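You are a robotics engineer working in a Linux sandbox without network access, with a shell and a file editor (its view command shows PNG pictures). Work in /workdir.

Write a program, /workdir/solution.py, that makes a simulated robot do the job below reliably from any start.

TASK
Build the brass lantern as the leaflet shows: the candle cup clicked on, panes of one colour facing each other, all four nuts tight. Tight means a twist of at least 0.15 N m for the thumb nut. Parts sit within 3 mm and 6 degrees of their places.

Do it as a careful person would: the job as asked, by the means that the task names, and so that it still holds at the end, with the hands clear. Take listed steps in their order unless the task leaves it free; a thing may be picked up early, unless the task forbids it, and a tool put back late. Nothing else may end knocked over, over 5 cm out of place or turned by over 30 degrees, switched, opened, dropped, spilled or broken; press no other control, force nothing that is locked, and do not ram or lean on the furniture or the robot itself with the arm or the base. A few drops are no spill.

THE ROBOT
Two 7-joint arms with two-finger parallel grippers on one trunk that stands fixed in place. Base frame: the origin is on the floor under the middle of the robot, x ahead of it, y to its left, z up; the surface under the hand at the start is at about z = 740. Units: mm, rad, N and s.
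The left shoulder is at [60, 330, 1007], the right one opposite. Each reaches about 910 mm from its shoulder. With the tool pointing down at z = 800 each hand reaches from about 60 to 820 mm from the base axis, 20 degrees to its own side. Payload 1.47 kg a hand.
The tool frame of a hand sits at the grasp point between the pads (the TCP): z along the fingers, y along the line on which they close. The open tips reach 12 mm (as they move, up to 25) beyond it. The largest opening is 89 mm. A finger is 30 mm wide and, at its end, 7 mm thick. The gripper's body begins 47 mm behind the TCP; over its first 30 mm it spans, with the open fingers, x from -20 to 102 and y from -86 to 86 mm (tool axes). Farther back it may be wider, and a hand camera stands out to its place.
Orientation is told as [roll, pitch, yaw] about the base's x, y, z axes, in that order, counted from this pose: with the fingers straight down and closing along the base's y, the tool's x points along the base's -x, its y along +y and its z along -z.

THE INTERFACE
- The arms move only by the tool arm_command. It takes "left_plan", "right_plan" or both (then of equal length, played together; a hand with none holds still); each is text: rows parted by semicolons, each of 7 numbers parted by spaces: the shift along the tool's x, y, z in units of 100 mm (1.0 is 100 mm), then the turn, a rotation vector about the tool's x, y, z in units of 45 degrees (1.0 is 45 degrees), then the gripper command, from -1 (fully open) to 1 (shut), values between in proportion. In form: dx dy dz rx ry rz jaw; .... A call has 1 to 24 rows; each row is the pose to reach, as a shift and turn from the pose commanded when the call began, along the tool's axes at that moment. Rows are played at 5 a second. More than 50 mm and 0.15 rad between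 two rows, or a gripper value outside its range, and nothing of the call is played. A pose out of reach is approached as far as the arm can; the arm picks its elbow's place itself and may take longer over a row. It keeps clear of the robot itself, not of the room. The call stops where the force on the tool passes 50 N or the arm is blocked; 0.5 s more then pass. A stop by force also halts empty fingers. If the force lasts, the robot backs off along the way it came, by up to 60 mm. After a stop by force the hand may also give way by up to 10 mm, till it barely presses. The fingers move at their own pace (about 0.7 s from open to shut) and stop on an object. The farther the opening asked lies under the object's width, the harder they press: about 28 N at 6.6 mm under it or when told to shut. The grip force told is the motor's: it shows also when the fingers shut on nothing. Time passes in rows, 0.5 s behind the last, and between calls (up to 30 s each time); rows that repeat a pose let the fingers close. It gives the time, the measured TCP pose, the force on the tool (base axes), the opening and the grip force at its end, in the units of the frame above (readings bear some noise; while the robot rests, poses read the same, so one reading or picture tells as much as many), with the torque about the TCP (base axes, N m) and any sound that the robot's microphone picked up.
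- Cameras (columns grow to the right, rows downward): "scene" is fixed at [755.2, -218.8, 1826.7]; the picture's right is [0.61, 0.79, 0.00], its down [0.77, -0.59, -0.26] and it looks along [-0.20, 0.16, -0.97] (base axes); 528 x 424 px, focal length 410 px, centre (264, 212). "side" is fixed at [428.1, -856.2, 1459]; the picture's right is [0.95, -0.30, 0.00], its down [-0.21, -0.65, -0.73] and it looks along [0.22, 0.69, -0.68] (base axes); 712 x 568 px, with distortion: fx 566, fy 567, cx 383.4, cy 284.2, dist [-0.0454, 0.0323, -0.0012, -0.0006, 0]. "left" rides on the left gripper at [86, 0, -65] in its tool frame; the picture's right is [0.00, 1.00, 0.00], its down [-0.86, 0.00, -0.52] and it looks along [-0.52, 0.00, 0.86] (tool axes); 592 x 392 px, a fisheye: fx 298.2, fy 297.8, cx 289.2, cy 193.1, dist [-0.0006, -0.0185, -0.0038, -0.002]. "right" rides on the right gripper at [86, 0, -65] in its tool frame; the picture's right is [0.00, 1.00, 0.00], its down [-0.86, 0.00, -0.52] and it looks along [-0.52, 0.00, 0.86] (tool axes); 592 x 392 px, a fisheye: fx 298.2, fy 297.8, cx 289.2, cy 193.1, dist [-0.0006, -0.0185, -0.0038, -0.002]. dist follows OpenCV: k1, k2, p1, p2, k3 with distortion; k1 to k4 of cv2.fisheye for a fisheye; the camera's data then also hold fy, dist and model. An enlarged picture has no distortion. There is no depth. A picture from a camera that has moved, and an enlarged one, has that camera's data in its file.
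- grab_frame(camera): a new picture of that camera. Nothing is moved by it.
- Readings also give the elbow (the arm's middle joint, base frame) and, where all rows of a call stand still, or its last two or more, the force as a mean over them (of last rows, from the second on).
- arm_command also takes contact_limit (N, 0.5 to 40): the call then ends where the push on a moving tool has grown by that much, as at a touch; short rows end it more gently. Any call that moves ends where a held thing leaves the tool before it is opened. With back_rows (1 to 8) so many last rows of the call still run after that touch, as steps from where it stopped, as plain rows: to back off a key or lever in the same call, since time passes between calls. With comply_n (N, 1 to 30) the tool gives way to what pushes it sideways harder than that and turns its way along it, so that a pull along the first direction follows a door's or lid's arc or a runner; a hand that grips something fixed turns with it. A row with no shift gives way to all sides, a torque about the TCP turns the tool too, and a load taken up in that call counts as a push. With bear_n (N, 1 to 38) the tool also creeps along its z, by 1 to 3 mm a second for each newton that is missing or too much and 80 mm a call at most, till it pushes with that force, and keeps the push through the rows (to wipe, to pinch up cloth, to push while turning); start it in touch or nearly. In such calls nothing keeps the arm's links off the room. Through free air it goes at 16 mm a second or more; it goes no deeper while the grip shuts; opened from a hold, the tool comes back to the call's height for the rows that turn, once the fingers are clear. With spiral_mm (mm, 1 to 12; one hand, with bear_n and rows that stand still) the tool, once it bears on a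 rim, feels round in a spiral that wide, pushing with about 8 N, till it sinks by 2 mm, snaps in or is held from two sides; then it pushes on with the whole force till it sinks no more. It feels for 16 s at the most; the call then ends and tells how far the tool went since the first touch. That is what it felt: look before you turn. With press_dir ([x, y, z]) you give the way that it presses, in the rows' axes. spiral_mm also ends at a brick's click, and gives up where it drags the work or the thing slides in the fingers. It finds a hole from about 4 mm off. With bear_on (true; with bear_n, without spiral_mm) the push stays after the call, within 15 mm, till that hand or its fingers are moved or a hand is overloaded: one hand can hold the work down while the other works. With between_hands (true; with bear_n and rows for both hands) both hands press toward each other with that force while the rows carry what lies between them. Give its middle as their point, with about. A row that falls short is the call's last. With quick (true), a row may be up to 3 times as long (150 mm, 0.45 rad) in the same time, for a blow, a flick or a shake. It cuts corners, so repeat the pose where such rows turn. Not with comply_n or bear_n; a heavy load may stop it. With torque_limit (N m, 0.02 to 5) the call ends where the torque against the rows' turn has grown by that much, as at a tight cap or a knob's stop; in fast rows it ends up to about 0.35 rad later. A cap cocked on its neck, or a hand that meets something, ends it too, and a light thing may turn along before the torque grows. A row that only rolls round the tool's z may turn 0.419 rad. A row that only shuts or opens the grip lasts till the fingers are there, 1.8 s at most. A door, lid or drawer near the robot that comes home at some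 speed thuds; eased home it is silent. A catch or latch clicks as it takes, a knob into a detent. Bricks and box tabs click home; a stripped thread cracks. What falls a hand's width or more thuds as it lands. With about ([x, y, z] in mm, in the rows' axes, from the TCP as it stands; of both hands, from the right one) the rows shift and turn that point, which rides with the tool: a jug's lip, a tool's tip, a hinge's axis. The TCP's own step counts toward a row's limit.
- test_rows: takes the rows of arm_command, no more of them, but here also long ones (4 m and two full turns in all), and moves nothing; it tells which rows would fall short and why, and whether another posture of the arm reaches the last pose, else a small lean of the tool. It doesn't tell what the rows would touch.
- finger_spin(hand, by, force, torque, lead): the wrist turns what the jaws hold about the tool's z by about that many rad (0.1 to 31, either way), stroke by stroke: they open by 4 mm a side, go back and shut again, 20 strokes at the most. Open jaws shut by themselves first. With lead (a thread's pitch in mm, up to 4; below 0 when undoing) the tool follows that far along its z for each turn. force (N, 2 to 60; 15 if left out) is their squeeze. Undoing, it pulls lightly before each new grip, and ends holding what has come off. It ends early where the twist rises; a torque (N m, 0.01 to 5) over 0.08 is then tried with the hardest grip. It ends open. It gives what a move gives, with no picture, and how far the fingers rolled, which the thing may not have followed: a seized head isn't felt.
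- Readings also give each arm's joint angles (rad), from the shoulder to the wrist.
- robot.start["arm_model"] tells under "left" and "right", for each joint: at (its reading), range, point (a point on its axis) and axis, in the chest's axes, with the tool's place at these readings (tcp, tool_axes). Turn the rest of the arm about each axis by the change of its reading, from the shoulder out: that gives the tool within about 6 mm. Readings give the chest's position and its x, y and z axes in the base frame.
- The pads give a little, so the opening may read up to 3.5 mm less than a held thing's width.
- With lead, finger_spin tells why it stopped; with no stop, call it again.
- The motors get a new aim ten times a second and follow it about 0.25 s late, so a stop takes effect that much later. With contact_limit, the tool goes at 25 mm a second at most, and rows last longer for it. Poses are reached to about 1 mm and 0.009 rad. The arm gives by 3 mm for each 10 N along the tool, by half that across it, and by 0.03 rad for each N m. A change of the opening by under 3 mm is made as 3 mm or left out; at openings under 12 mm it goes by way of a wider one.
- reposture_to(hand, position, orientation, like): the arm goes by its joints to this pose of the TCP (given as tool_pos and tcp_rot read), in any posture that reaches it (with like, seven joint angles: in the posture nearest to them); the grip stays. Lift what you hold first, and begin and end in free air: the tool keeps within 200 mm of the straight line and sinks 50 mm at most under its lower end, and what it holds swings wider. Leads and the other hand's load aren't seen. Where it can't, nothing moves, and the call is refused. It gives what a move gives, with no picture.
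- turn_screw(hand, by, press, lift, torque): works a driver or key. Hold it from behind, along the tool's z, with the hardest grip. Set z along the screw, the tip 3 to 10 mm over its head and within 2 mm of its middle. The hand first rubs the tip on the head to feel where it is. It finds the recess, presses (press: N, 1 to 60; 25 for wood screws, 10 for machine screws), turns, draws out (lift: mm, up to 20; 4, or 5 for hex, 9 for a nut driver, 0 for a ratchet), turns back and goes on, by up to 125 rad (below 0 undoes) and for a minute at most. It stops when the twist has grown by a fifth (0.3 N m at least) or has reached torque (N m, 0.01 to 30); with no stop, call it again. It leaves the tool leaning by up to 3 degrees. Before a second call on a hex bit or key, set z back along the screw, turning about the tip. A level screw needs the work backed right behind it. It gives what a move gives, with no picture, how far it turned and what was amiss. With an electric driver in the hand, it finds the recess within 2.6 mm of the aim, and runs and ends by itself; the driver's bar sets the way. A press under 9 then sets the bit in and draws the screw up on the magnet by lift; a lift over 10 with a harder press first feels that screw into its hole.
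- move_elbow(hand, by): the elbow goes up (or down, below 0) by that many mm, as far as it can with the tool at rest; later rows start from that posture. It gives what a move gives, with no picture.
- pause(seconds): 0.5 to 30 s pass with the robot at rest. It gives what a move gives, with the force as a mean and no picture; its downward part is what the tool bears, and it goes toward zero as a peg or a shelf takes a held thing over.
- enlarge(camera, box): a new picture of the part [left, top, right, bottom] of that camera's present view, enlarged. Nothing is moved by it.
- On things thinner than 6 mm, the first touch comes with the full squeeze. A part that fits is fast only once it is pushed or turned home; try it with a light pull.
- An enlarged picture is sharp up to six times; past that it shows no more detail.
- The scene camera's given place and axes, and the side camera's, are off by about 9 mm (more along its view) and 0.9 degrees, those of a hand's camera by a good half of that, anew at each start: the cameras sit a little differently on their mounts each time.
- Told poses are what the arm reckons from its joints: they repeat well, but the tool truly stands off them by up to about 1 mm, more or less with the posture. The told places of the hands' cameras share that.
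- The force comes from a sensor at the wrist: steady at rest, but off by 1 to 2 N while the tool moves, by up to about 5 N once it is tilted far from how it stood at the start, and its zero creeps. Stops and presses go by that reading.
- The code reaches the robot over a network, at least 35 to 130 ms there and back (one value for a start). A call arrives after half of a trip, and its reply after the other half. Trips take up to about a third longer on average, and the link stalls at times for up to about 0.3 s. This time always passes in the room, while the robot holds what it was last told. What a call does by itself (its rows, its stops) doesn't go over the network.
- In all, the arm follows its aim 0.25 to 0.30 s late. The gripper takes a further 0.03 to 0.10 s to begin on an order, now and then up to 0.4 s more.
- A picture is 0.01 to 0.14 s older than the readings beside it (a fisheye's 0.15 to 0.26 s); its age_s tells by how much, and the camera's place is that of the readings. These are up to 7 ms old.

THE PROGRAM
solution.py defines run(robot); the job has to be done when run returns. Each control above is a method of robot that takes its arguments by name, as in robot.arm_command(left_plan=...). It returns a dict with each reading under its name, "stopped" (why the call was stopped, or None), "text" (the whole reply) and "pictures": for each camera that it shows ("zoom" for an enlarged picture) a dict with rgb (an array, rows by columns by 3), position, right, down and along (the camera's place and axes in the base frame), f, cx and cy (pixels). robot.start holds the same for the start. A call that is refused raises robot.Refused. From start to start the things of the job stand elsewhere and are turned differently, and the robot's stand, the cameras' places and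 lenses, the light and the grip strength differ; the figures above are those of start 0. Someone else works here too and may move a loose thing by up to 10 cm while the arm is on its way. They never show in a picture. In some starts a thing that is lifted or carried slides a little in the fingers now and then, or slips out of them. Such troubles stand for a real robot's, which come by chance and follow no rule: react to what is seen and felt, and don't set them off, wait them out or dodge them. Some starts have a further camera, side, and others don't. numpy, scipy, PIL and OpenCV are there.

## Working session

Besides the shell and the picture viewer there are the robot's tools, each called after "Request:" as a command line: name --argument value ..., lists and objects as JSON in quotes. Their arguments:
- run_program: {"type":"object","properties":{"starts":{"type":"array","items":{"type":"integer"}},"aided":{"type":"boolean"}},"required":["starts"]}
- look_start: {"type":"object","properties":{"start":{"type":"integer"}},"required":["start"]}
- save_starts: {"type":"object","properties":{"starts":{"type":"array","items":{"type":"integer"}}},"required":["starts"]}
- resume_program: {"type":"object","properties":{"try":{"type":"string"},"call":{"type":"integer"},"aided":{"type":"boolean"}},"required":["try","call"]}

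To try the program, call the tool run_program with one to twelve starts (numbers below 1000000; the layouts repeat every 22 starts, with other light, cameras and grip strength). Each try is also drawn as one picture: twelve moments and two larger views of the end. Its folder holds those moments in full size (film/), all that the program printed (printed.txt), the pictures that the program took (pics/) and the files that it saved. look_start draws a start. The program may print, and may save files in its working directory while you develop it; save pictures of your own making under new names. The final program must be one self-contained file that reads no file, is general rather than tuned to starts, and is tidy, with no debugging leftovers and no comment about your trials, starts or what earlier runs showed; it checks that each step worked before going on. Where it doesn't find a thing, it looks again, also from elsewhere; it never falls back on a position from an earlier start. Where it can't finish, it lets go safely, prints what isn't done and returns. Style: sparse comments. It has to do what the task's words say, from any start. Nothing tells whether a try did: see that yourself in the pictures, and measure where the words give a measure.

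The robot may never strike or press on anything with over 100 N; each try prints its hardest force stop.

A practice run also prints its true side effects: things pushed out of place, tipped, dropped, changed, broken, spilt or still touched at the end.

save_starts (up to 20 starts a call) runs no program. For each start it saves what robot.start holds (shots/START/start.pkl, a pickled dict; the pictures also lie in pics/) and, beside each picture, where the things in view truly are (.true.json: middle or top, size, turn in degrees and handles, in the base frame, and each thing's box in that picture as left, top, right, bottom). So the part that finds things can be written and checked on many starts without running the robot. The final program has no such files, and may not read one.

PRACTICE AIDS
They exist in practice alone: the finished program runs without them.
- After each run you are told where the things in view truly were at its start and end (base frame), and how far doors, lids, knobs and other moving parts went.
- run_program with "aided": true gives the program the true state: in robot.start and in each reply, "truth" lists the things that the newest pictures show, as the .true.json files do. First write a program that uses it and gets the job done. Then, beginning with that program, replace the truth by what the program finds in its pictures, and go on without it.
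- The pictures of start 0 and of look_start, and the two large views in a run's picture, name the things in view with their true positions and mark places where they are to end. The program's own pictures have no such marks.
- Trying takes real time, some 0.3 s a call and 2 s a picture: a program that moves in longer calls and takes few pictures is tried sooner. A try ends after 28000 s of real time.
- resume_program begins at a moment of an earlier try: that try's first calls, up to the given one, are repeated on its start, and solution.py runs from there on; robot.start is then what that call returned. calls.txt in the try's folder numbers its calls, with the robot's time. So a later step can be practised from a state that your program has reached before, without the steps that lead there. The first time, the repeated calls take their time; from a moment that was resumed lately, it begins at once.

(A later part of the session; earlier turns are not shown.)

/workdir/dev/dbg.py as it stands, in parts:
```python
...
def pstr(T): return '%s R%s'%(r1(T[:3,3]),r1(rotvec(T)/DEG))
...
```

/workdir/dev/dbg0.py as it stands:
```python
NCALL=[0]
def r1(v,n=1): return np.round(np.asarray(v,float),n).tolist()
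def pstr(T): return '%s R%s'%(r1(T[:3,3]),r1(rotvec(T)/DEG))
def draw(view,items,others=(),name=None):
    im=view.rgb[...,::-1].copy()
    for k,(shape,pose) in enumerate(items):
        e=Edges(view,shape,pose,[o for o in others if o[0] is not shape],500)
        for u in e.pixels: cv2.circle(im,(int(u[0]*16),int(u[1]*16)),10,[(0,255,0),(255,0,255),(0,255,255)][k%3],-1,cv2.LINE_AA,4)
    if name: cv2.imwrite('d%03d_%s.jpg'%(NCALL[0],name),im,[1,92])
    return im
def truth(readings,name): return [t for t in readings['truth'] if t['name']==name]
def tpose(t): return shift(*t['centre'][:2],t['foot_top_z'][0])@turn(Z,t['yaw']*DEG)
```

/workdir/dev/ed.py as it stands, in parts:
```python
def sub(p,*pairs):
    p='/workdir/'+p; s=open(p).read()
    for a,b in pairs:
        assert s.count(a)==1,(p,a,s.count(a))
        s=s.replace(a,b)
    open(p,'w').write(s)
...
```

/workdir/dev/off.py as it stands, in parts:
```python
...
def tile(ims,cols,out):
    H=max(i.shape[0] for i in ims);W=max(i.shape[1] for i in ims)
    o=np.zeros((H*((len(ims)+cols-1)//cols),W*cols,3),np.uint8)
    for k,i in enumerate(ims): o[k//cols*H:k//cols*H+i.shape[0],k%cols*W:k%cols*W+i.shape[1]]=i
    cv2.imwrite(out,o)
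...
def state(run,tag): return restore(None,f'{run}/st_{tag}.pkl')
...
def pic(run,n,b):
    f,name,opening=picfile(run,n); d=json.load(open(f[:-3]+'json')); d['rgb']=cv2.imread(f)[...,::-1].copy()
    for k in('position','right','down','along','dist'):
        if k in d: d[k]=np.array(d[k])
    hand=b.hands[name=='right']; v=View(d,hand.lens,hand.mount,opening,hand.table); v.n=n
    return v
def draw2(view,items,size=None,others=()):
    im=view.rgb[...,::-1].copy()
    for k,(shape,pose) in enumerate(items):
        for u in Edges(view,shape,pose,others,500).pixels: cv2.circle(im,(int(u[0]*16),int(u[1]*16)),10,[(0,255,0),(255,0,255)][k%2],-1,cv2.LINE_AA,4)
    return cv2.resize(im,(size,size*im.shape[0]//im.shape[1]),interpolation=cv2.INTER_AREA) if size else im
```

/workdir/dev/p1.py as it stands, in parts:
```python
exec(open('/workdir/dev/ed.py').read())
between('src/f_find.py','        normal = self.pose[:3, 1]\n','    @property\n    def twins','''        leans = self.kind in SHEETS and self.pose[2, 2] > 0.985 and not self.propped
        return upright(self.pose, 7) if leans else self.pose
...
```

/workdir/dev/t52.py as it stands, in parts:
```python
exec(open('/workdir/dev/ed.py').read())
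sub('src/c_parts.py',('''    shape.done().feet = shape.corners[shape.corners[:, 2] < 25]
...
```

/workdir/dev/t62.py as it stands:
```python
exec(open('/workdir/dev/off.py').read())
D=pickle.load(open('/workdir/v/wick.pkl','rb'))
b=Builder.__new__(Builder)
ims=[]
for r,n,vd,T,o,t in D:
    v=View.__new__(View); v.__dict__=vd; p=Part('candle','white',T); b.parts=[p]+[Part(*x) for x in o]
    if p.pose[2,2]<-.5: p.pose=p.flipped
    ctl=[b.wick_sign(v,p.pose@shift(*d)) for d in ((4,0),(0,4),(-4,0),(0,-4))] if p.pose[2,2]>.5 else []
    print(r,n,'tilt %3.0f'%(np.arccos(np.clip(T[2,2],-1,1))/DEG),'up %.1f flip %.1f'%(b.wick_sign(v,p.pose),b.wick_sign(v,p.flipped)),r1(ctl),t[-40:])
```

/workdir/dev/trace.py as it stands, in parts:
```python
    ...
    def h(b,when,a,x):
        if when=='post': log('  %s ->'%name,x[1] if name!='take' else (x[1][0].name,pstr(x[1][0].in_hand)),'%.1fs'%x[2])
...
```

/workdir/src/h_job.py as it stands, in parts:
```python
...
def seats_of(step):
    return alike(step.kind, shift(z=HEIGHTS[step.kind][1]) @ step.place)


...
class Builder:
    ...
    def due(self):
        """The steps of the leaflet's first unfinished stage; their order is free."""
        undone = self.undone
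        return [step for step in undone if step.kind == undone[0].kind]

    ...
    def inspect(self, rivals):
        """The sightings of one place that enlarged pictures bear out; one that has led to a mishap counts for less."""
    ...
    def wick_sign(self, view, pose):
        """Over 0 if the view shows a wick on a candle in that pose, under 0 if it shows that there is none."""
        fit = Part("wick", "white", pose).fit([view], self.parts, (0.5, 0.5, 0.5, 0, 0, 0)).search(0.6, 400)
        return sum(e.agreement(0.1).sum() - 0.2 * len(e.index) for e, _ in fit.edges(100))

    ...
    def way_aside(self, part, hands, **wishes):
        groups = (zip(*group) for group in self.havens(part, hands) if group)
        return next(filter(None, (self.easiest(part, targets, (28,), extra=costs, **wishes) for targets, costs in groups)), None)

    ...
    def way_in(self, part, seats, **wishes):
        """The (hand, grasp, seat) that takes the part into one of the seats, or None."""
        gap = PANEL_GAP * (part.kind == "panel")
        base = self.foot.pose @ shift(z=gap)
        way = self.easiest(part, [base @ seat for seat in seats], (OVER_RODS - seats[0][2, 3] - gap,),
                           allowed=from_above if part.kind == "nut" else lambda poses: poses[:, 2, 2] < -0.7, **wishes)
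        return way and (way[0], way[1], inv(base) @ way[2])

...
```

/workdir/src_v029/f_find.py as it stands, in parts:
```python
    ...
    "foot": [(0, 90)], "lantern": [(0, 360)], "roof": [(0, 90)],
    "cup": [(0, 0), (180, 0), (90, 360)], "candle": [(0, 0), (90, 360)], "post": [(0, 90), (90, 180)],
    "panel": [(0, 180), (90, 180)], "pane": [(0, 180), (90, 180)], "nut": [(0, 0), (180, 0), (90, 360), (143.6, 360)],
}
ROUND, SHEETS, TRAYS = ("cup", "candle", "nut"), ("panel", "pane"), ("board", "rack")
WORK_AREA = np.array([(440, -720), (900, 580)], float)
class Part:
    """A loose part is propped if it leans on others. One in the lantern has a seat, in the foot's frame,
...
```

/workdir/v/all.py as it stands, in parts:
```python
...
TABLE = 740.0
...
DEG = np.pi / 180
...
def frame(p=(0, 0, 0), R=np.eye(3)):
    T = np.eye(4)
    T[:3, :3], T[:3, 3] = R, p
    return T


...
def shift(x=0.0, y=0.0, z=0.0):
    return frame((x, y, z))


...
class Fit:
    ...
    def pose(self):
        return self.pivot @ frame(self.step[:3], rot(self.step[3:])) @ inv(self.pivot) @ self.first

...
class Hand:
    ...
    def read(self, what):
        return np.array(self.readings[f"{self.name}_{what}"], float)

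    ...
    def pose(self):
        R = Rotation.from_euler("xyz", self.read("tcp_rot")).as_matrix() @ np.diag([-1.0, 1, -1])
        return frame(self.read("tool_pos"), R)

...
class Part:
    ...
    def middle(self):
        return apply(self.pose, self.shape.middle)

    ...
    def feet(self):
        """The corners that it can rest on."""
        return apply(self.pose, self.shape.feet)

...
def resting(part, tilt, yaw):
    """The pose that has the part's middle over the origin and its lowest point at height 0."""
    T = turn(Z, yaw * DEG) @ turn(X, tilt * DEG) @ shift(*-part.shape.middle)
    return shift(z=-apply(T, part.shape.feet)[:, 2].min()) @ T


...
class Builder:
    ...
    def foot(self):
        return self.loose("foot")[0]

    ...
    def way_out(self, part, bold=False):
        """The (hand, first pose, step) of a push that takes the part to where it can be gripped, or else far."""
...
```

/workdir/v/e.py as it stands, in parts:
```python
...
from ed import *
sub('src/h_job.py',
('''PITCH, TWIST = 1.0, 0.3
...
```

```bash
cd /workdir; cat src/d_fit.py src/e_hand.py
```

```text
# ---------------------------------------------------------------- pictures

LENS_TILT = 31.2 * DEG
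LENS = frame((86, 0, -65), np.array([[0, 1, 0], [-np.cos(LENS_TILT), 0, -np.sin(LENS_TILT)],
                                     [-np.sin(LENS_TILT), 0, np.cos(LENS_TILT)]]).T)


def told_pose(picture):
    return rigid(frame(picture["position"], np.array([picture["right"], picture["down"], picture["along"]]).T))


class View:
    """A hand camera's picture; lens is the camera's told pose on the tool, mount its true one relative to that."""

    def __init__(self, picture, lens, mount, opening=89.0, table=None):
        self.rgb = np.ascontiguousarray(picture["rgb"])
        self.focal = np.array([picture["f"], picture.get("fy", picture["f"])])
        self.centre = np.array([picture["cx"], picture["cy"]]) - 0.5
        self.dist = picture["dist"] if picture.get("model") == "fisheye" else None
        self.told = told_pose(picture)
        self.tool, self.pose = self.told @ inv(lens), self.told @ mount
        self.table, self.fingers = table, [(finger_shape(round(opening)), self.tool)]
        self.maps = {}

    @property
    def eye(self):
        return self.pose[:3, 3]

    def bend(self, angle):
        return 1 + angle ** 2 * np.polyval(self.dist[::-1], angle ** 2)

    def project(self, points):
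        v = (points - self.eye) @ self.pose[:3, :3]
        if self.dist is None:
            return v[..., :2] / np.maximum(v[..., 2:], 1e-3) * self.focal + self.centre
        r = np.hypot(v[..., :1], v[..., 1:2]) + 1e-9
        angle = np.minimum(np.arctan2(r, v[..., 2:]), 1.4)
        return v[..., :2] / r * angle * self.bend(angle) * self.focal + self.centre

    def rays(self, pixels):
        """Directions in the camera's axes."""
        x = (pixels - self.centre) / self.focal
        if self.dist is None:
            return unit(np.c_[x, np.ones(len(x))])
        angle = r = norm(x, axis=1, keepdims=True)
        for _ in range(10):
            angle = r / self.bend(angle)
        return np.c_[unit(x) * np.sin(angle), np.cos(angle)]

    def inside(self, pixels, margin=3):
        within = ((pixels > margin) & (pixels < np.array(self.rgb.shape[1::-1]) - 1 - margin)).all(-1)
        return within if self.dist is None else within & (norm(pixels - self.centre, axis=-1) < 0.97 * self.focal[0])

    def silhouette(self, shape, pose):
        mask = np.zeros(self.rgb.shape[:2], np.uint8)
        for _, _, corners in shape.solids:
            cv2.fillConvexPoly(mask, cv2.convexHull(self.project(apply(pose, corners)).round().astype(np.int32)), 1)
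        return cv2.dilate(mask, np.ones((5, 5), np.uint8)) > 0

    def image(self, level):
        if level not in self.maps:
            self.maps[level] = (cv2.pyrDown(self.image(level - 1)) if level
                                else cv2.GaussianBlur(self.rgb.astype(np.float32), (0, 0), 0.7))
        return self.maps[level]

    def grain(self, level):
        """Edge direction per pixel, as a doubled angle whose length saturates with contrast."""
        if ("grain", level) not in self.maps:
            gx, gy = (cv2.Sobel(self.image(level), cv2.CV_32F, *d, scale=1 / 8) for d in ((1, 0), (0, 1)))
            xx, xy, yy = (gx * gx).sum(2), (gx * gy).sum(2), (gy * gy).sum(2)
            field = np.dstack([xx - yy, 2 * xy]) / (xx + yy + 60)[..., None]
            self.maps["grain", level] = cv2.GaussianBlur(field, (0, 0), 0.6)
        return self.maps["grain", level]

    def ignoring(self, shape, pose):
        """A copy of the view in which the shape's edges count for nothing."""
        view, pixels = copy(self), Edges(self, shape, pose, most=5000).pixels
        view.maps = {("grain", level): self.grain(level).copy() for level in range(5)}
        for level, pixel in product(range(5), pixels):
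            cv2.circle(view.maps["grain", level], (pixel / 2 ** level).round().astype(int), 1 + (level == 0), 0, -1)
        return view


def lookup(image, pixels):
    flat = pixels.astype(np.float32).reshape(len(pixels), -1, 2)
    values = cv2.remap(image, flat, None, cv2.INTER_LINEAR, borderMode=cv2.BORDER_REPLICATE)
    return values.reshape(pixels.shape[:-1] + image.shape[2:])


class Edges:
    """The edge points of a shape that a view shows, and how they move when the shape does."""

    def __init__(self, view, shape, pose, others=(), most=400):
        self.view = view
        eye = apply(inv(pose), view.eye)
        sight = eye - shape.points
        left, right = (sight * shape.left).sum(1) > 0, (sight * shape.right).sum(1) > 0
        index = np.flatnonzero(np.where(shape.smooth, left ^ right, left | right))
        points = apply(pose, shape.points[index])
        pixels = view.project(points)
        step = view.project(points + 0.1 * shape.tangents[index] @ pose[:3, :3].T) - pixels
        keep = np.flatnonzero(view.inside(pixels))
        length = np.cumsum(norm(step[keep], axis=1))
        if len(keep):
            stride = max(length[-1] / most, np.percentile(np.diff(length, prepend=0), 80))
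            keep = keep[np.diff(length // stride, prepend=-1) > 0]
        keep = keep[~shape.hides(eye, shape.points[index[keep]])]
        self.whole = len(keep)
        ray = apply(pose, shape.middle) - view.eye
        for other, where in [*view.fingers, *others]:
            offset = apply(where, other.middle) - view.eye
            if len(keep) and norm(np.cross(offset, unit(ray))) < other.radius + shape.radius:
                back = inv(where)
                keep = keep[~other.hides(apply(back, view.eye), apply(back, points[keep]))]
        self.index, self.points, self.pixels = index[keep], points[keep], pixels[keep]
        self.along = unit(step[keep])
        self.across = self.along[:, ::-1] * [1, -1]
        self.rate = np.stack([view.project(self.points + 0.1 * a) - self.pixels for a in (X, Y, Z)], 2) / 0.1
        self.scale = np.median(norm(self.rate, axis=(1, 2))) / 2 ** 0.5 if len(keep) else 1.0

    def motion(self, pivot):
        """Pixel shift per step along, and per turn about, the axes of the pivot frame."""
        swing = np.cross((self.points - pivot[:3, 3])[:, None], self.rate)
        return np.concatenate([self.rate @ pivot[:3, :3], swing @ pivot[:3, :3]], 2)

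    def level(self, blur):
        return int(np.clip(np.round(np.log2(blur * self.scale)), 0, 4))

    def agreement(self, blur, pixels=None):
        level = self.level(blur)
        field = lookup(self.view.grain(level), (self.pixels[None] if pixels is None else pixels) / 2 ** level)
        nx, ny = self.across.T
        return field[..., 0] * (nx * nx - ny * ny) + field[..., 1] * (2 * nx * ny)

    def offsets(self, reach):
        """Signed pixel distances to the likeliest edge across each point, and a trust in each."""
        level = self.level(reach / 4)
        size = 2 ** level
        reach = max(reach * self.scale / size, 1.5)
        steps = np.arange(-np.ceil(reach) - 2, np.ceil(reach) + 2.1, 0.5)
        grid = (self.pixels[:, None, None] / size + steps[:, None, None] * self.across[:, None, None]
                + np.array([-1.5, 0, 1.5])[:, None] * self.along[:, None, None])
        profile = lookup(self.view.image(level), grid).mean(2)
        slope = norm(profile[:, 2:] - profile[:, :-2], axis=2)
        before, middle, after = slope[:, :-2], slope[:, 1:-1], slope[:, 2:]
        steps = steps[2:-2]
        trust = middle ** 2 / (middle ** 2 + 36) * ((middle >= before) & (middle > after))
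        merit = trust * middle ** 0.25 * np.exp(-(steps / reach) ** 2)
        best = np.arange(len(merit)), merit.argmax(1)
        fine = 0.25 * (after[best] - before[best]) / np.maximum(2 * middle[best] - before[best] - after[best], 1e-6)
        return (steps[best[1]] + np.clip(fine, -0.5, 0.5)) * size, trust[best]


class Fit:
    """Fits a shape's pose to views. spread: the prior's deviations along and about the pivot's axes."""

    def __init__(self, shape, pose, views, others, spread, pivot=None):
        self.shape, self.views, self.others = shape, views, others
        self.spread = np.array(spread, float) * [1, 1, 1, DEG, DEG, DEG]
        self.pivot = frame(apply(pose, shape.middle)) if pivot is None else pivot
        self.first, self.step = pose, np.zeros(6)
        self.score = 0.0

    @property
    def pose(self):
        return self.pivot @ frame(self.step[:3], rot(self.step[3:])) @ inv(self.pivot) @ self.first

    def edges(self, most):
        found = [Edges(view, self.shape, self.pose, self.others, most) for view in self.views]
        pivot = self.pivot @ shift(*self.step[:3])
        return [(e, e.motion(pivot)) for e in found if len(e.index) > 5]

    def search(self, blur, count=1200):
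        """Random search over the prior's range, narrowing round the best few."""
        edges = self.edges(160)
        if not edges:
            return self
        width = np.minimum(2.5 * self.spread, 1e3)
        fine = np.minimum(self.spread, blur * np.r_[1, 1, 1, [1.5 / self.shape.radius] * 3])
        tries = RANDOM.uniform(-1, 1, (count, 6)) * width - self.step
        tries[0] = 0
        for blur, width in ((blur, fine), (blur / 2, fine / 2), (blur / 3, fine / 4), (blur / 4, fine)):
            score = sum(e.agreement(blur, e.pixels + (m @ tries.T).transpose(2, 0, 1)).sum(1) for e, m in edges)
            score /= sum(len(e.index) for e, _ in edges)
            score -= 0.003 * (((self.step + tries) / (self.spread + 1e-9)) ** 2).sum(1)
            best = tries[np.argsort(-score)[:12]]
            tries = np.vstack([best, np.repeat(best, 24, 0) + RANDOM.normal(size=(288, 6)) * width])
        self.step, self.score = self.step + best[0], score.max()
        return self

    def refine(self, reaches=(1.5, 1.0, 0.6, 0.4)):
        for reach in reaches:
            rows, misses, trusts = [], [], []
            for e, motion in self.edges(500):
                offset, trust = e.offsets(reach)
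                noise = 0.4 + 0.25 * reach * e.scale
                rows.append((e.across[:, :, None] * motion).sum(1) * self.spread / noise)
                misses.append(offset / noise)
                trusts.append(trust)
            if not rows:
                self.score = 0.0
                return self
            rows, misses, trusts = np.vstack(rows), np.concatenate(misses), np.concatenate(trusts)
            now, change = self.step / (self.spread + 1e-12), np.zeros(6)
            for _ in range(6):
                weight = 0.25 * trusts / (1 + (misses - rows @ change) ** 2 / 2) ** 2
                normal = rows.T @ (rows * weight[:, None]) + np.eye(6)
                change = np.linalg.solve(normal, rows.T @ (weight * misses) - now)
            self.step = self.step + change * self.spread
            self.doubt = np.sqrt(np.diag(inv(normal))) * self.spread
        edges = [e for e, _ in self.edges(500)]
        enough = max(sum(len(e.index) for e in edges), 0.4 * sum(e.whole for e in edges), 30)
        self.score = sum(e.agreement(0.3).sum() for e in edges) / enough
        return self


# ---------------------------------------------------------------- hands

DOWN = np.diag([1.0, -1.0, -1.0])
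WIDEST = 88.9
SHORT = "it fell short"


def tool_pose(p, swing, lean=(0, 0, 0)):
    """Fingers down and the camera towards the heading swing, then leant by a level rotation vector."""
    return frame(p, rot(lean) @ rot(Z * swing) @ DOWN)


def swing_and_lean(T, near):
    lean = between(-Z, T[:3, 2])
    return near + wrap(heading(rot(-lean) @ T[:3, 0]) - near), lean


class Mishap(Exception):
    """Something that a new look and another try may put right; part is a thing whose place is in doubt."""

    def __init__(self, text, part=None):
        super().__init__(text)
        self.part = part


class NoWay(Mishap):
    """No grasp takes the part from where it is to where it is wanted."""


class Hand:
    def __init__(self, robot, name, readings):
        self.robot, self.name, self.readings = robot, name, readings
        self.side = 1 if name == "left" else -1
        self.shoulder = np.array(readings["chest position"]) + robot.start["arm_model"][name]["point"][0]
        self.camera = robot.start["pictures"][name]
        self.lenses = [inv(self.pose) @ told_pose(self.camera)]
        self.mount, self.table = np.eye(4), None
        self.width, self.load, self.grasp, self.tare = WIDEST, None, None, 0.0
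        self.aim, self.drift, self.role = self.pose, 1.0, "working"

    def call(self, control, **arguments):
        try:
            reply = getattr(self.robot, control)(**arguments)
        except self.robot.Refused as refusal:
            raise Mishap(f"a call was refused: {refusal}") from refusal
        self.readings.update(reply)
        return reply

    def read(self, what):
        return np.array(self.readings[f"{self.name}_{what}"], float)

    @property
    def pose(self):
        R = Rotation.from_euler("xyz", self.read("tcp_rot")).as_matrix() @ np.diag([-1.0, 1, -1])
        return frame(self.read("tool_pos"), R)

    @property
    def opening(self):
        return float(self.read("opening"))

    @property
    def lens(self):
        return rigid(np.mean(self.lenses, 0))

    @property
    def in_hand(self):
        return inv(self.grasp.pose)

    def wound(self, outward):
        """Whether a joint is on its way to its stop, or would be if the arm reached outward."""
        base, lean, upper, _, forearm, bend, _ = self.read("joint angles")
        return max(abs(base) - 0.4, abs(upper) - 0.4, abs(forearm)) > 1.8 or bend < -0.3 or (
            outward and lean < 0 and abs(upper) > 0.45)

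    def bearing(self, T):
        return heading(T[:3, 3] - self.shoulder)

    def posture(self, T):
        """With the elbow up: the reach to spare in mm, the wrist's bend and roll, and the forearm's twist."""
        z = T[..., :3, 2]
        forearm = flange = T[..., :3, 3] - 247 * z - self.shoulder
        for _ in range(3):
            out = unit(forearm - dot(forearm, z)[..., None] * z)
            wrist = flange - 76 * out
            reach, way = norm(wrist, axis=-1, keepdims=True), unit(wrist)
            drop = np.arccos(np.minimum((351 ** 2 + reach ** 2 - 298 ** 2) / (702 * reach), 1)) + 12.75 * DEG
            forearm = np.cos(drop) * way - np.sin(drop) * unit(Z - way * way[..., 2:])
        roll = np.arctan2(dot(out, T[..., :3, 1]), dot(out, T[..., :3, 0]))
        bend = dot(forearm, z)
        twist = dot(unit(z - bend[..., None] * forearm), unit(forearm * forearm[..., 2:] - Z))
        return 649 - reach[..., 0], np.arccos(np.clip(bend, -1, 1)), roll, np.arccos(np.clip(twist, -1, 1))

    def strain(self, T):
        """How awkward a pose is; infinite if the arm can't take it."""
        spare, bend, roll, twist = self.posture(T)
        lean = np.arccos(np.clip(-T[..., 2, 2], -1, 1))
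        cost = (lean ** 2 + 0.3 * (np.maximum(40 - spare, 0) / 30) ** 2 + 2 * np.maximum(0.45 - bend, 0)
                + 0.02 * roll ** 2 + 0.3 * np.maximum(abs(roll) - 2, 0) + 0.5 * np.maximum(twist - 1.1, 0))
        possible = (spare > 5) & (abs(roll) < 2.55) & (abs(bend - 1.2) < 1) & (twist < 1.6) & (lean < 1.4)
        return np.where(possible, cost, np.inf)

    def within_reach(self, T):
        for _ in range(40):
            if self.posture(T)[0] > 8:
                break
            T = frame(5 * unit((self.shoulder - T[:3, 3]) * [1, 1, 0])) @ T
        return T

    def path(self, goals, stride, sweep, start=None):
        """Poses through the goals; the wrist never rolls across its end stop."""
        last = self.aim if start is None else start
        _, _, _, _, forearm, _, wrist = self.read("joint angles")
        roll = self.posture(last)[2] if start is not None or abs(forearm) > 1.2 else self.side * wrist
        swing, lean = swing_and_lean(last, self.bearing(last) + roll)
        poses = []
        for goal in goals:
            to_swing, to_lean = swing_and_lean(goal, self.bearing(goal) + self.posture(goal)[2])
            way = goal[:3, 3] - last[:3, 3]
            count = int(1.25 * max(norm(way) / stride, (abs(to_swing - swing) + norm(to_lean - lean)) / sweep)) + 1
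            for t in np.arange(1, count + 1) / count:
                t -= 0.25 * np.sin(2 * np.pi * t) / (2 * np.pi)
                poses.append(tool_pose(last[:3, 3] + way * t, swing + (to_swing - swing) * t, lean + (to_lean - lean) * t))
            last, swing, lean = goal, to_swing, to_lean
        return poses

    def rows(self, poses):
        steps = [inv(self.aim) @ T for T in poses]
        jaw = np.clip(1 - 2 * self.width / WIDEST, -1, 1)
        text = ";".join(" ".join(f"{v:.5f}" for v in (*s[:3, 3] / 100, *rotvec(s) / (np.pi / 4), jaw)) for s in steps)
        return {self.name + "_plan": text}

    def play(self, poses, **options):
        stopped = self.call("arm_command", **self.rows(poses), **options)["stopped"]
        miss = inv(poses[-1]) @ self.pose
        if not stopped and norm(miss[:3, 3]) + 100 * norm(rotvec(miss)) > 8 + norm(self.read("force")):
            stopped = SHORT
        self.aim, self.drift = (self.pose, 1.0) if stopped else (poses[-1], self.drift)
        return stopped

    def settle(self):
        """Rows count from the commanded pose, which is never told; at rest in free air the measured one shows it."""
        miss = inv(self.aim) @ self.pose
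        self.aim = self.aim @ frame(self.drift * miss[:3, 3], rot(self.drift * rotvec(miss)))
        self.drift = max(self.drift / (1 + self.drift), 0.25)

    def move(self, *goals, stride=45, sweep=0.14, still=1, **options):
        """Goes through the goals; tells why it was stopped, if it was."""
        poses = self.path(goals, stride, sweep)
        poses += poses[-1:] * still
        for part in np.array_split(np.array(poses), -(-len(poses) // 24)):
            stopped = self.play(part, **options)
            if stopped:
                return stopped
        if still:
            self.settle()
        return None

    def grip(self, width):
        self.width = width
        self.play([self.aim])
        return self.opening

    def act(self, control, **arguments):
        """A control that moves this hand by itself."""
        reply = self.call(control, hand=self.name, **arguments)
        self.aim, self.drift = self.pose, 1.0
        return reply

    def unwind(self):
        """Takes up the plainest posture, high over the hand's own side of the table."""
        for bearing in (0.25, 0.6):
            position = self.shoulder + rot(Z * self.side * bearing) @ (560, 0, 45)
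            with suppress(Mishap):
                return self.act("reposture_to", position=position.tolist(), like=[-bearing, 0.3, 0, 2.2, 0, 1.4, 0],
                                orientation=[0, 0, wrap(self.side * bearing + np.pi)])["stopped"]
        return None

    def outlook(self, T):
        """The view from a tool pose, for its geometry only."""
        right, down, along, position = (T @ LENS)[:3].T
        return View(dict(self.camera, position=position, right=right, down=down, along=along), LENS, self.mount)

    def picture(self, points=None, margin=8):
        """The camera's whole view, or an enlarged one of the given points."""
        if points is None:
            picture = self.call("grab_frame", camera=self.name)["pictures"][self.name]
        else:
            pixels = self.outlook(self.pose).project(np.asarray(points))
            size = np.array(self.camera["rgb"].shape[1::-1])
            low, high = np.clip(pixels.min(0) - margin, 0, size - 60), np.clip(pixels.max(0) + margin, 60, size)
            grow = np.maximum(60 - (high - low), 0) / 2
            box = [int(v) for v in (*np.maximum(low - grow, 0), *np.minimum(high + grow, size))]
            picture = self.call("enlarge", camera=self.name, box=box)["pictures"]["zoom"]
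        self.lenses.append(inv(self.pose) @ told_pose(picture))
        return View(picture, self.lens, self.mount, self.opening, self.table)


def calibrate(views, lens):
    """The camera's mount, from the open fingers' outline and from features that the views have in common."""
    mean = copy(views[0])
    mean.rgb = np.mean([view.rgb for view in views], 0).astype(np.uint8)
    mean.pose, mean.fingers, mean.maps = lens, [], {}
    fingers = Fit(finger_outline(), np.eye(4), [mean], [], (6, 5, 7, 0.6, 0.6, 0.6), frame()).search(5, 4000).search(2).refine()
    seen, told = (inv(lens) @ fingers.pose)[:3, 3], inv(lens)[:3, 3]

    sift = cv2.SIFT_create(contrastThreshold=0.02, enable_precise_upscale=True)
    features, pairs = [], []
    for view in views:
        keys, looks = sift.detectAndCompute(cv2.cvtColor(view.rgb, cv2.COLOR_RGB2GRAY), None)
        features.append((np.array([key.pt for key in keys]), looks))
    for i, (pixels, looks) in enumerate(features):
        for j, (pixels2, looks2) in enumerate(features[:i]):
            matches = [(a.queryIdx, a.trainIdx) for a, b in cv2.BFMatcher().knnMatch(looks, looks2, k=2)
                       if a.distance < 0.8 * b.distance]
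            a, b = np.array(matches, int).reshape(-1, 2).T
            moved = norm(pixels[a] - pixels2[b], axis=1) > 4
            pairs.append((i, j, views[i].rays(pixels[a[moved]]), views[j].rays(pixels2[b[moved]])))

    def misses(x):
        poses = [view.told @ frame(x[:3] + d[:3], rot(x[3:6] + d[3:])) for view, d in zip(views, x[6:].reshape(-1, 6))]
        out = []
        for i, j, a, b in pairs:
            a, b, base = a @ poses[i][:3, :3].T, b @ poses[j][:3, :3].T, poses[j][:3, 3] - poses[i][:3, 3]
            one, two = np.cross(base, a), np.cross(base, b)
            out.append(300 * (one * b).sum(1) / np.sqrt((one ** 2 + two ** 2).sum(1)))
        return np.concatenate(out)

    def cost(x, noise):
        miss = misses(x) / noise
        held = (x[:3] + rot(x[3:6]) @ seen - told) / 0.2 * (fingers.score > 0.6)
        return np.r_[np.sign(miss) * np.sqrt(np.log1p(miss ** 2)), x / prior, held]

    prior = np.r_[5, 5, 5, 0.01, 0.01, 0.01, np.tile([0.5, 0.5, 0.5, 0.001, 0.001, 0.001], len(views))]
    x = np.zeros(len(prior))
    for noise in (5, 1.5, 0.6):
        x = least_squares(cost, x, x_scale=prior, args=(noise,), max_nfev=15).x
    mount = frame(x[:3], rot(x[3:6]))
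    mean.pose = lens @ mount
    fingers = Fit(finger_outline(), np.eye(4), [mean], [], (1, 1, 1, 0.05, 0.05, 0.05), frame()).search(1).refine()
    return inv(lens) @ inv(fingers.pose) @ lens @ mount if fingers.score > 0.6 else mount
```

```bash
cd /workdir; python3 - <<'E'
exec(open('dev/ed.py').read())
sub('src/f_find.py',('''    "cup": [(0, 0), (180, 0), (90, 360)], "candle": [(0, 0), (90, 360)], "post": [(0, 90), (90, 180)],
    "panel": [(0, 180), (90, 180)], "pane": [(0, 180), (90, 180)], "nut": [(0, 0), (180, 0), (90, 360), (143.6, 360)],
''','''    "candle": [(0, 0), (90, 360)], "post": [(0, 90), (90, 180)],
    "panel": [(0, 180), (90, 180)], "pane": [(0, 180), (90, 180)],
    "cup": [(0, 0), (180, 0), (90, 360), (107.9, 360)], "nut": [(0, 0), (180, 0), (67.4, 360), (90, 360), (143.6, 360)],
'''))
sub('src/h_job.py',('0.2 * len(e.index)','0.08 * len(e.index)'))
E
cat > dev/t63.py <<'E'
exec(open('/workdir/dev/off.py').read())
run='029_start123'
b=state(run,'reg105'); print(ST['extra'])
vs=[pic(run,n,b) for n in ST['extra']]
iv=[pic(run,n,b) for n in (108,110,112)]
b.look_round=lambda *a:iv
p=Part('cup','brass'); p.pose=frame(np.array([617,-73,757])-p.shape.middle); t=time.time(); got=b.inspect([p]); print([(q.kind,q.score,pstr(q.pose),np.arccos(q.pose[2,2])/DEG) for q in got],p.score,time.time()-t)
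tile([draw2(v,[(p.shape,p.pose)],500) for v in iv],3,'/workdir/v/o.png')
b.parts.append(p); b.tries=0
step=b.due[0]; print(step.kind)
for _ in range(3):
    t=time.time(); w=b.way_in(p,seats_of(step)); print('way_in',w and (w[0].name,pstr(w[1].pose),w[1].opening,pstr(w[2])),time.time()-t)
    if w: break
    w=b.way_aside(p,b.hands); print(w and (w[0].name,pstr(w[1].pose),w[1].opening,pstr(w[2])),time.time()-t)
    if not w: break
    p.pose=w[2]
E
python3 dev/t63.py; python3 dev/t62.py | awk '{print}' | sort -k6 -n | head -40
```

```text
[99, 101, 103, 105]
[('cup', np.float64(0.7370716404490032), '[609.6, -82.6, 762.9] R[38.5, 125.0, 92.0]', np.float64(107.2842362760491))] 0.7370716404490032 0.8335919380187988
cup
way_in None 0.34287071228027344
None 2.848935842514038
019_start23 165 tilt   0 up -7.7 flip 0.0 [-5.8, -5.4, -7.3, -7.7] 1.2] yaw -176.0 tilt 180 z[740.0, 800.0]
019_start23 152 tilt  90 up -7.6 flip 0.0 [] , 1.2] yaw -31.0 tilt 90 z[736.0, 765.0]
020_start48 83 tilt  90 up 0.0 flip -5.3 [] , -0.0] yaw 11.0 tilt 90 z[740.0, 761.0]
029_start125 111 tilt 179 up 8.7 flip 0.0 [6.5, 0.6, 16.0, 9.3]  
027_start103 123 tilt   1 up 14.8 flip 0.0 [16.5, -1.4, 20.0, 15.3] 2, -0.2] yaw 63.0 tilt 0 z[749.0, 809.0]
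025_start78 144 tilt   0 up 15.5 flip 0.0 [5.3, 12.4, 4.6, 1.9] , 0.2] yaw -130.0 tilt 0 z[749.0, 809.0]
018_start1 98 tilt   1 up 16.6 flip 0.0 [13.0, 16.1, 16.8, -3.4] 1, 2.1] yaw 134.0 tilt 0 z[749.0, 809.0]
014_start10 58 tilt   0 up 19.2 flip 0.0 [19.6, 6.7, 24.4, 17.6] 5, 0.1] yaw -70.0 tilt 0 z[749.0, 809.0]
028_start110 98 tilt   0 up 19.3 flip 0.0 [26.8, 9.3, 10.0, 26.5] 3, 0.2] yaw 161.0 tilt 0 z[749.0, 809.0]
018_start10 97 tilt   0 up 19.4 flip 0.0 [8.4, 5.3, -2.3, -1.8] , -0.2] yaw -70.0 tilt 0 z[749.0, 809.0]
026_start89 113 tilt   0 up 19.6 flip 0.0 [30.4, 3.2, 29.0, 23.3]  
029_start122 115 tilt   0 up 19.8 flip 0.0 [10.0, -3.8, 3.6, 15.4]  
014_start2 58 tilt   0 up 21.0 flip 0.0 [3.2, 25.4, 16.1, -0.4] .6, -1.1] yaw 0.0 tilt 0 z[749.0, 809.0]
026_start90 109 tilt   1 up 22.1 flip 0.0 [17.6, 15.9, 18.6, -5.2]  
027_start97 126 tilt   1 up 23.3 flip 0.0 [6.7, 1.7, 24.2, 17.3] 1, 0.3] yaw -79.0 tilt 0 z[749.0, 809.0]
025_start77 97 tilt   0 up 25.4 flip 0.0 [5.5, 4.6, -4.4, 7.1] 9, 0.0] yaw 140.0 tilt 0 z[749.0, 809.0]
026_start91 115 tilt   0 up 25.4 flip 0.0 [8.1, -4.4, 23.9, 11.2]  
019_start25 79 tilt   0 up 25.6 flip 0.0 [5.5, -5.0, 24.5, 8.9] , 0.6] yaw -119.0 tilt 0 z[749.0, 809.0]
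019_start39 77 tilt   0 up 25.6 flip 0.0 [10.2, 5.1, 28.1, 14.0] , -0.5] yaw -92.0 tilt 0 z[749.0, 809.0]
019_start35 75 tilt   0 up 26.0 flip 0.0 [25.7, -4.9, 24.6, 9.4] 8, 0.1] yaw -91.0 tilt 0 z[749.0, 809.0]
020_start51 72 tilt   1 up 26.5 flip 0.0 [9.0, 3.9, 28.7, 13.8] 2, -0.1] yaw 54.0 tilt 0 z[749.0, 809.0]
020_start47 151 tilt   0 up 26.9 flip 0.0 [26.9, 3.8, 23.5, 13.3] , 0.0] yaw -112.0 tilt 0 z[749.0, 809.0]
023_start69 97 tilt   1 up 26.9 flip 0.0 [22.2, 0.5, 24.2, 14.4] , 0.2] yaw -119.0 tilt 0 z[749.0, 809.0]
020_start47 131 tilt   0 up 27.5 flip 0.0 [28.3, 2.9, 24.2, 10.4] , 0.2] yaw -119.0 tilt 0 z[749.0, 809.0]
025_start79 109 tilt   0 up 27.7 flip 0.0 [11.3, 4.8, 28.2, 12.1] 8, 0.3] yaw -91.0 tilt 0 z[749.0, 809.0]
029_start121 132 tilt   0 up 27.9 flip 0.0 [2.5, 5.1, -0.8, 4.6]  
027_start99 97 tilt   0 up 28.4 flip 0.0 [8.5, 1.6, 2.1, 8.9] , -0.6] yaw 140.0 tilt 0 z[749.0, 809.0]
029_start124 121 tilt   0 up 29.5 flip 0.0 [11.0, 1.6, 29.3, 12.7]  
020_start51 92 tilt   1 up 30.1 flip 0.0 [7.0, 3.3, 28.4, 13.1] 3, -0.4] yaw 35.0 tilt 0 z[749.0, 809.0]
027_start101 122 tilt   0 up 30.2 flip 0.0 [8.1, 1.6, 29.1, 22.7] 3, 0.0] yaw -91.0 tilt 0 z[749.0, 809.0]
027_start99 117 tilt   0 up 30.3 flip 0.0 [5.9, -0.1, -0.0, 6.0] , -0.7] yaw 140.0 tilt 0 z[749.0, 809.0]
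028_start107 104 tilt   0 up 30.3 flip 0.0 [30.9, 9.3, 23.0, 6.1] 0.7, 0.2] yaw 3.0 tilt 0 z[749.0, 809.0]
028_start105 117 tilt   1 up 30.4 flip 0.0 [10.0, 9.5, 0.1, 7.1] 9, 0.1] yaw -92.0 tilt 0 z[749.0, 809.0]
025_start85 103 tilt   0 up 30.5 flip 0.0 [26.8, 7.1, 20.8, 7.8] 0.7, 0.7] yaw 3.0 tilt 0 z[749.0, 809.0]
025_start75 116 tilt   1 up 31.5 flip 0.0 [10.8, 3.5, 30.2, 32.8] 1, 0.4] yaw -79.0 tilt 0 z[749.0, 809.0]
016_start12 72 tilt   0 up 31.6 flip 0.0 [6.6, 11.3, 21.0, -7.5]  -0.0] yaw -130.0 tilt 0 z[749.0, 809.0]
026_start95 118 tilt   1 up 31.6 flip 0.0 [8.6, 7.3, 27.5, 9.9]  
027_start100 121 tilt   0 up 32.0 flip 0.0 [16.9, 4.7, 4.7, 14.2] , 0.4] yaw -130.0 tilt 0 z[749.0, 809.0]
023_start72 96 tilt   0 up 32.1 flip 0.0 [9.9, 5.7, 23.3, 14.6] 8, 0.9] yaw 112.0 tilt 0 z[749.0, 809.0]
016_start11 59 tilt   0 up 32.2 flip 0.0 [11.9, 13.7, 13.2, 7.7] , -0.2] yaw 140.0 tilt 0 z[749.0, 809.0]
```

View /workdir/v/o.png

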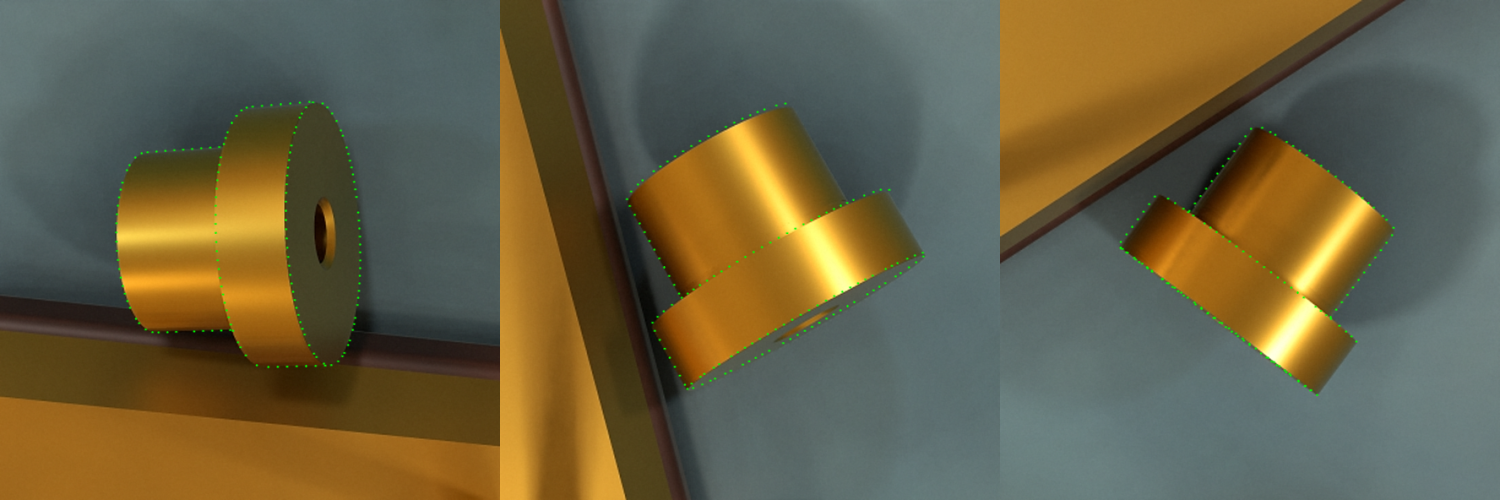

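```bash
cd /workdir; cat > dev/t63.py <<'E'
exec(open('/workdir/dev/off.py').read())
run='029_start123'
b=state(run,'reg105'); print(ST['extra'])
iv=[pic(run,n,b) for n in (108,110,112)]
b.look_round=lambda *a:iv
p=Part('cup','brass'); p.pose=frame(np.array([617,-73,757])-p.shape.middle); t=time.time(); got=b.inspect([p])
b.parts.append(p); b.tries=0
print('foot',pstr(b.foot.pose))
step=b.due[0]; print(step.kind)
t=time.time(); h,first,st=b.way_out(p); print(h.name,pstr(first),st,time.time()-t)
def chain(p):
    out=[]
    for _ in range(4):
        w=b.way_in(p,seats_of(step))
        if w: out.append('in'); break
        w=b.way_aside(p,b.hands)
        if not w: out.append('NONE'); break
        p.pose=w[2]; out.append('aside tilt %.0f z%.0f lean %.0f'%(np.arccos(np.clip(p.pose[2,2],-1,1))/DEG,p.feet[:,2].min(),np.arccos(-(p.pose@w[1].pose)[2,2])/DEG))
        if p.pose[2,2]<.5: p.pose=shift(z=TABLE-p.feet[:,2].min())@p.pose
    return out
p.pose=frame(st)@p.pose; place=p.middle.copy(); print(place); print(chain(p))
for yaw in range(0,360,45):
    p.pose=shift(*place[:2],TABLE)@resting(p,107.9,yaw); t=time.time(); print(yaw,chain(p),round(time.time()-t,1))
E
python3 dev/t63.py
```

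```text
[99, 101, 103, 105]
foot [567.6, 2.4, 739.5] R[-0.3, -0.1, 38.5]
cup
right [656.2, -64.4, 763.4] R[179.2, 16.9, 0.0] [-19.64702809  -3.74089391   0.        ] 8.53648066520691
[597.15437453 -75.66724101 758.8503658 ]
['NONE']
0 ['NONE'] 3.4
45 ['aside tilt 90 z740 lean 0', 'aside tilt 0 z740 lean 50', 'in'] 4.0
90 ['NONE'] 2.1
135 ['NONE'] 2.1
180 ['NONE'] 3.1
225 ['aside tilt 90 z740 lean 15', 'aside tilt 0 z740 lean 50', 'in'] 4.0
270 ['NONE'] 1.7
315 ['NONE'] 2.4
```

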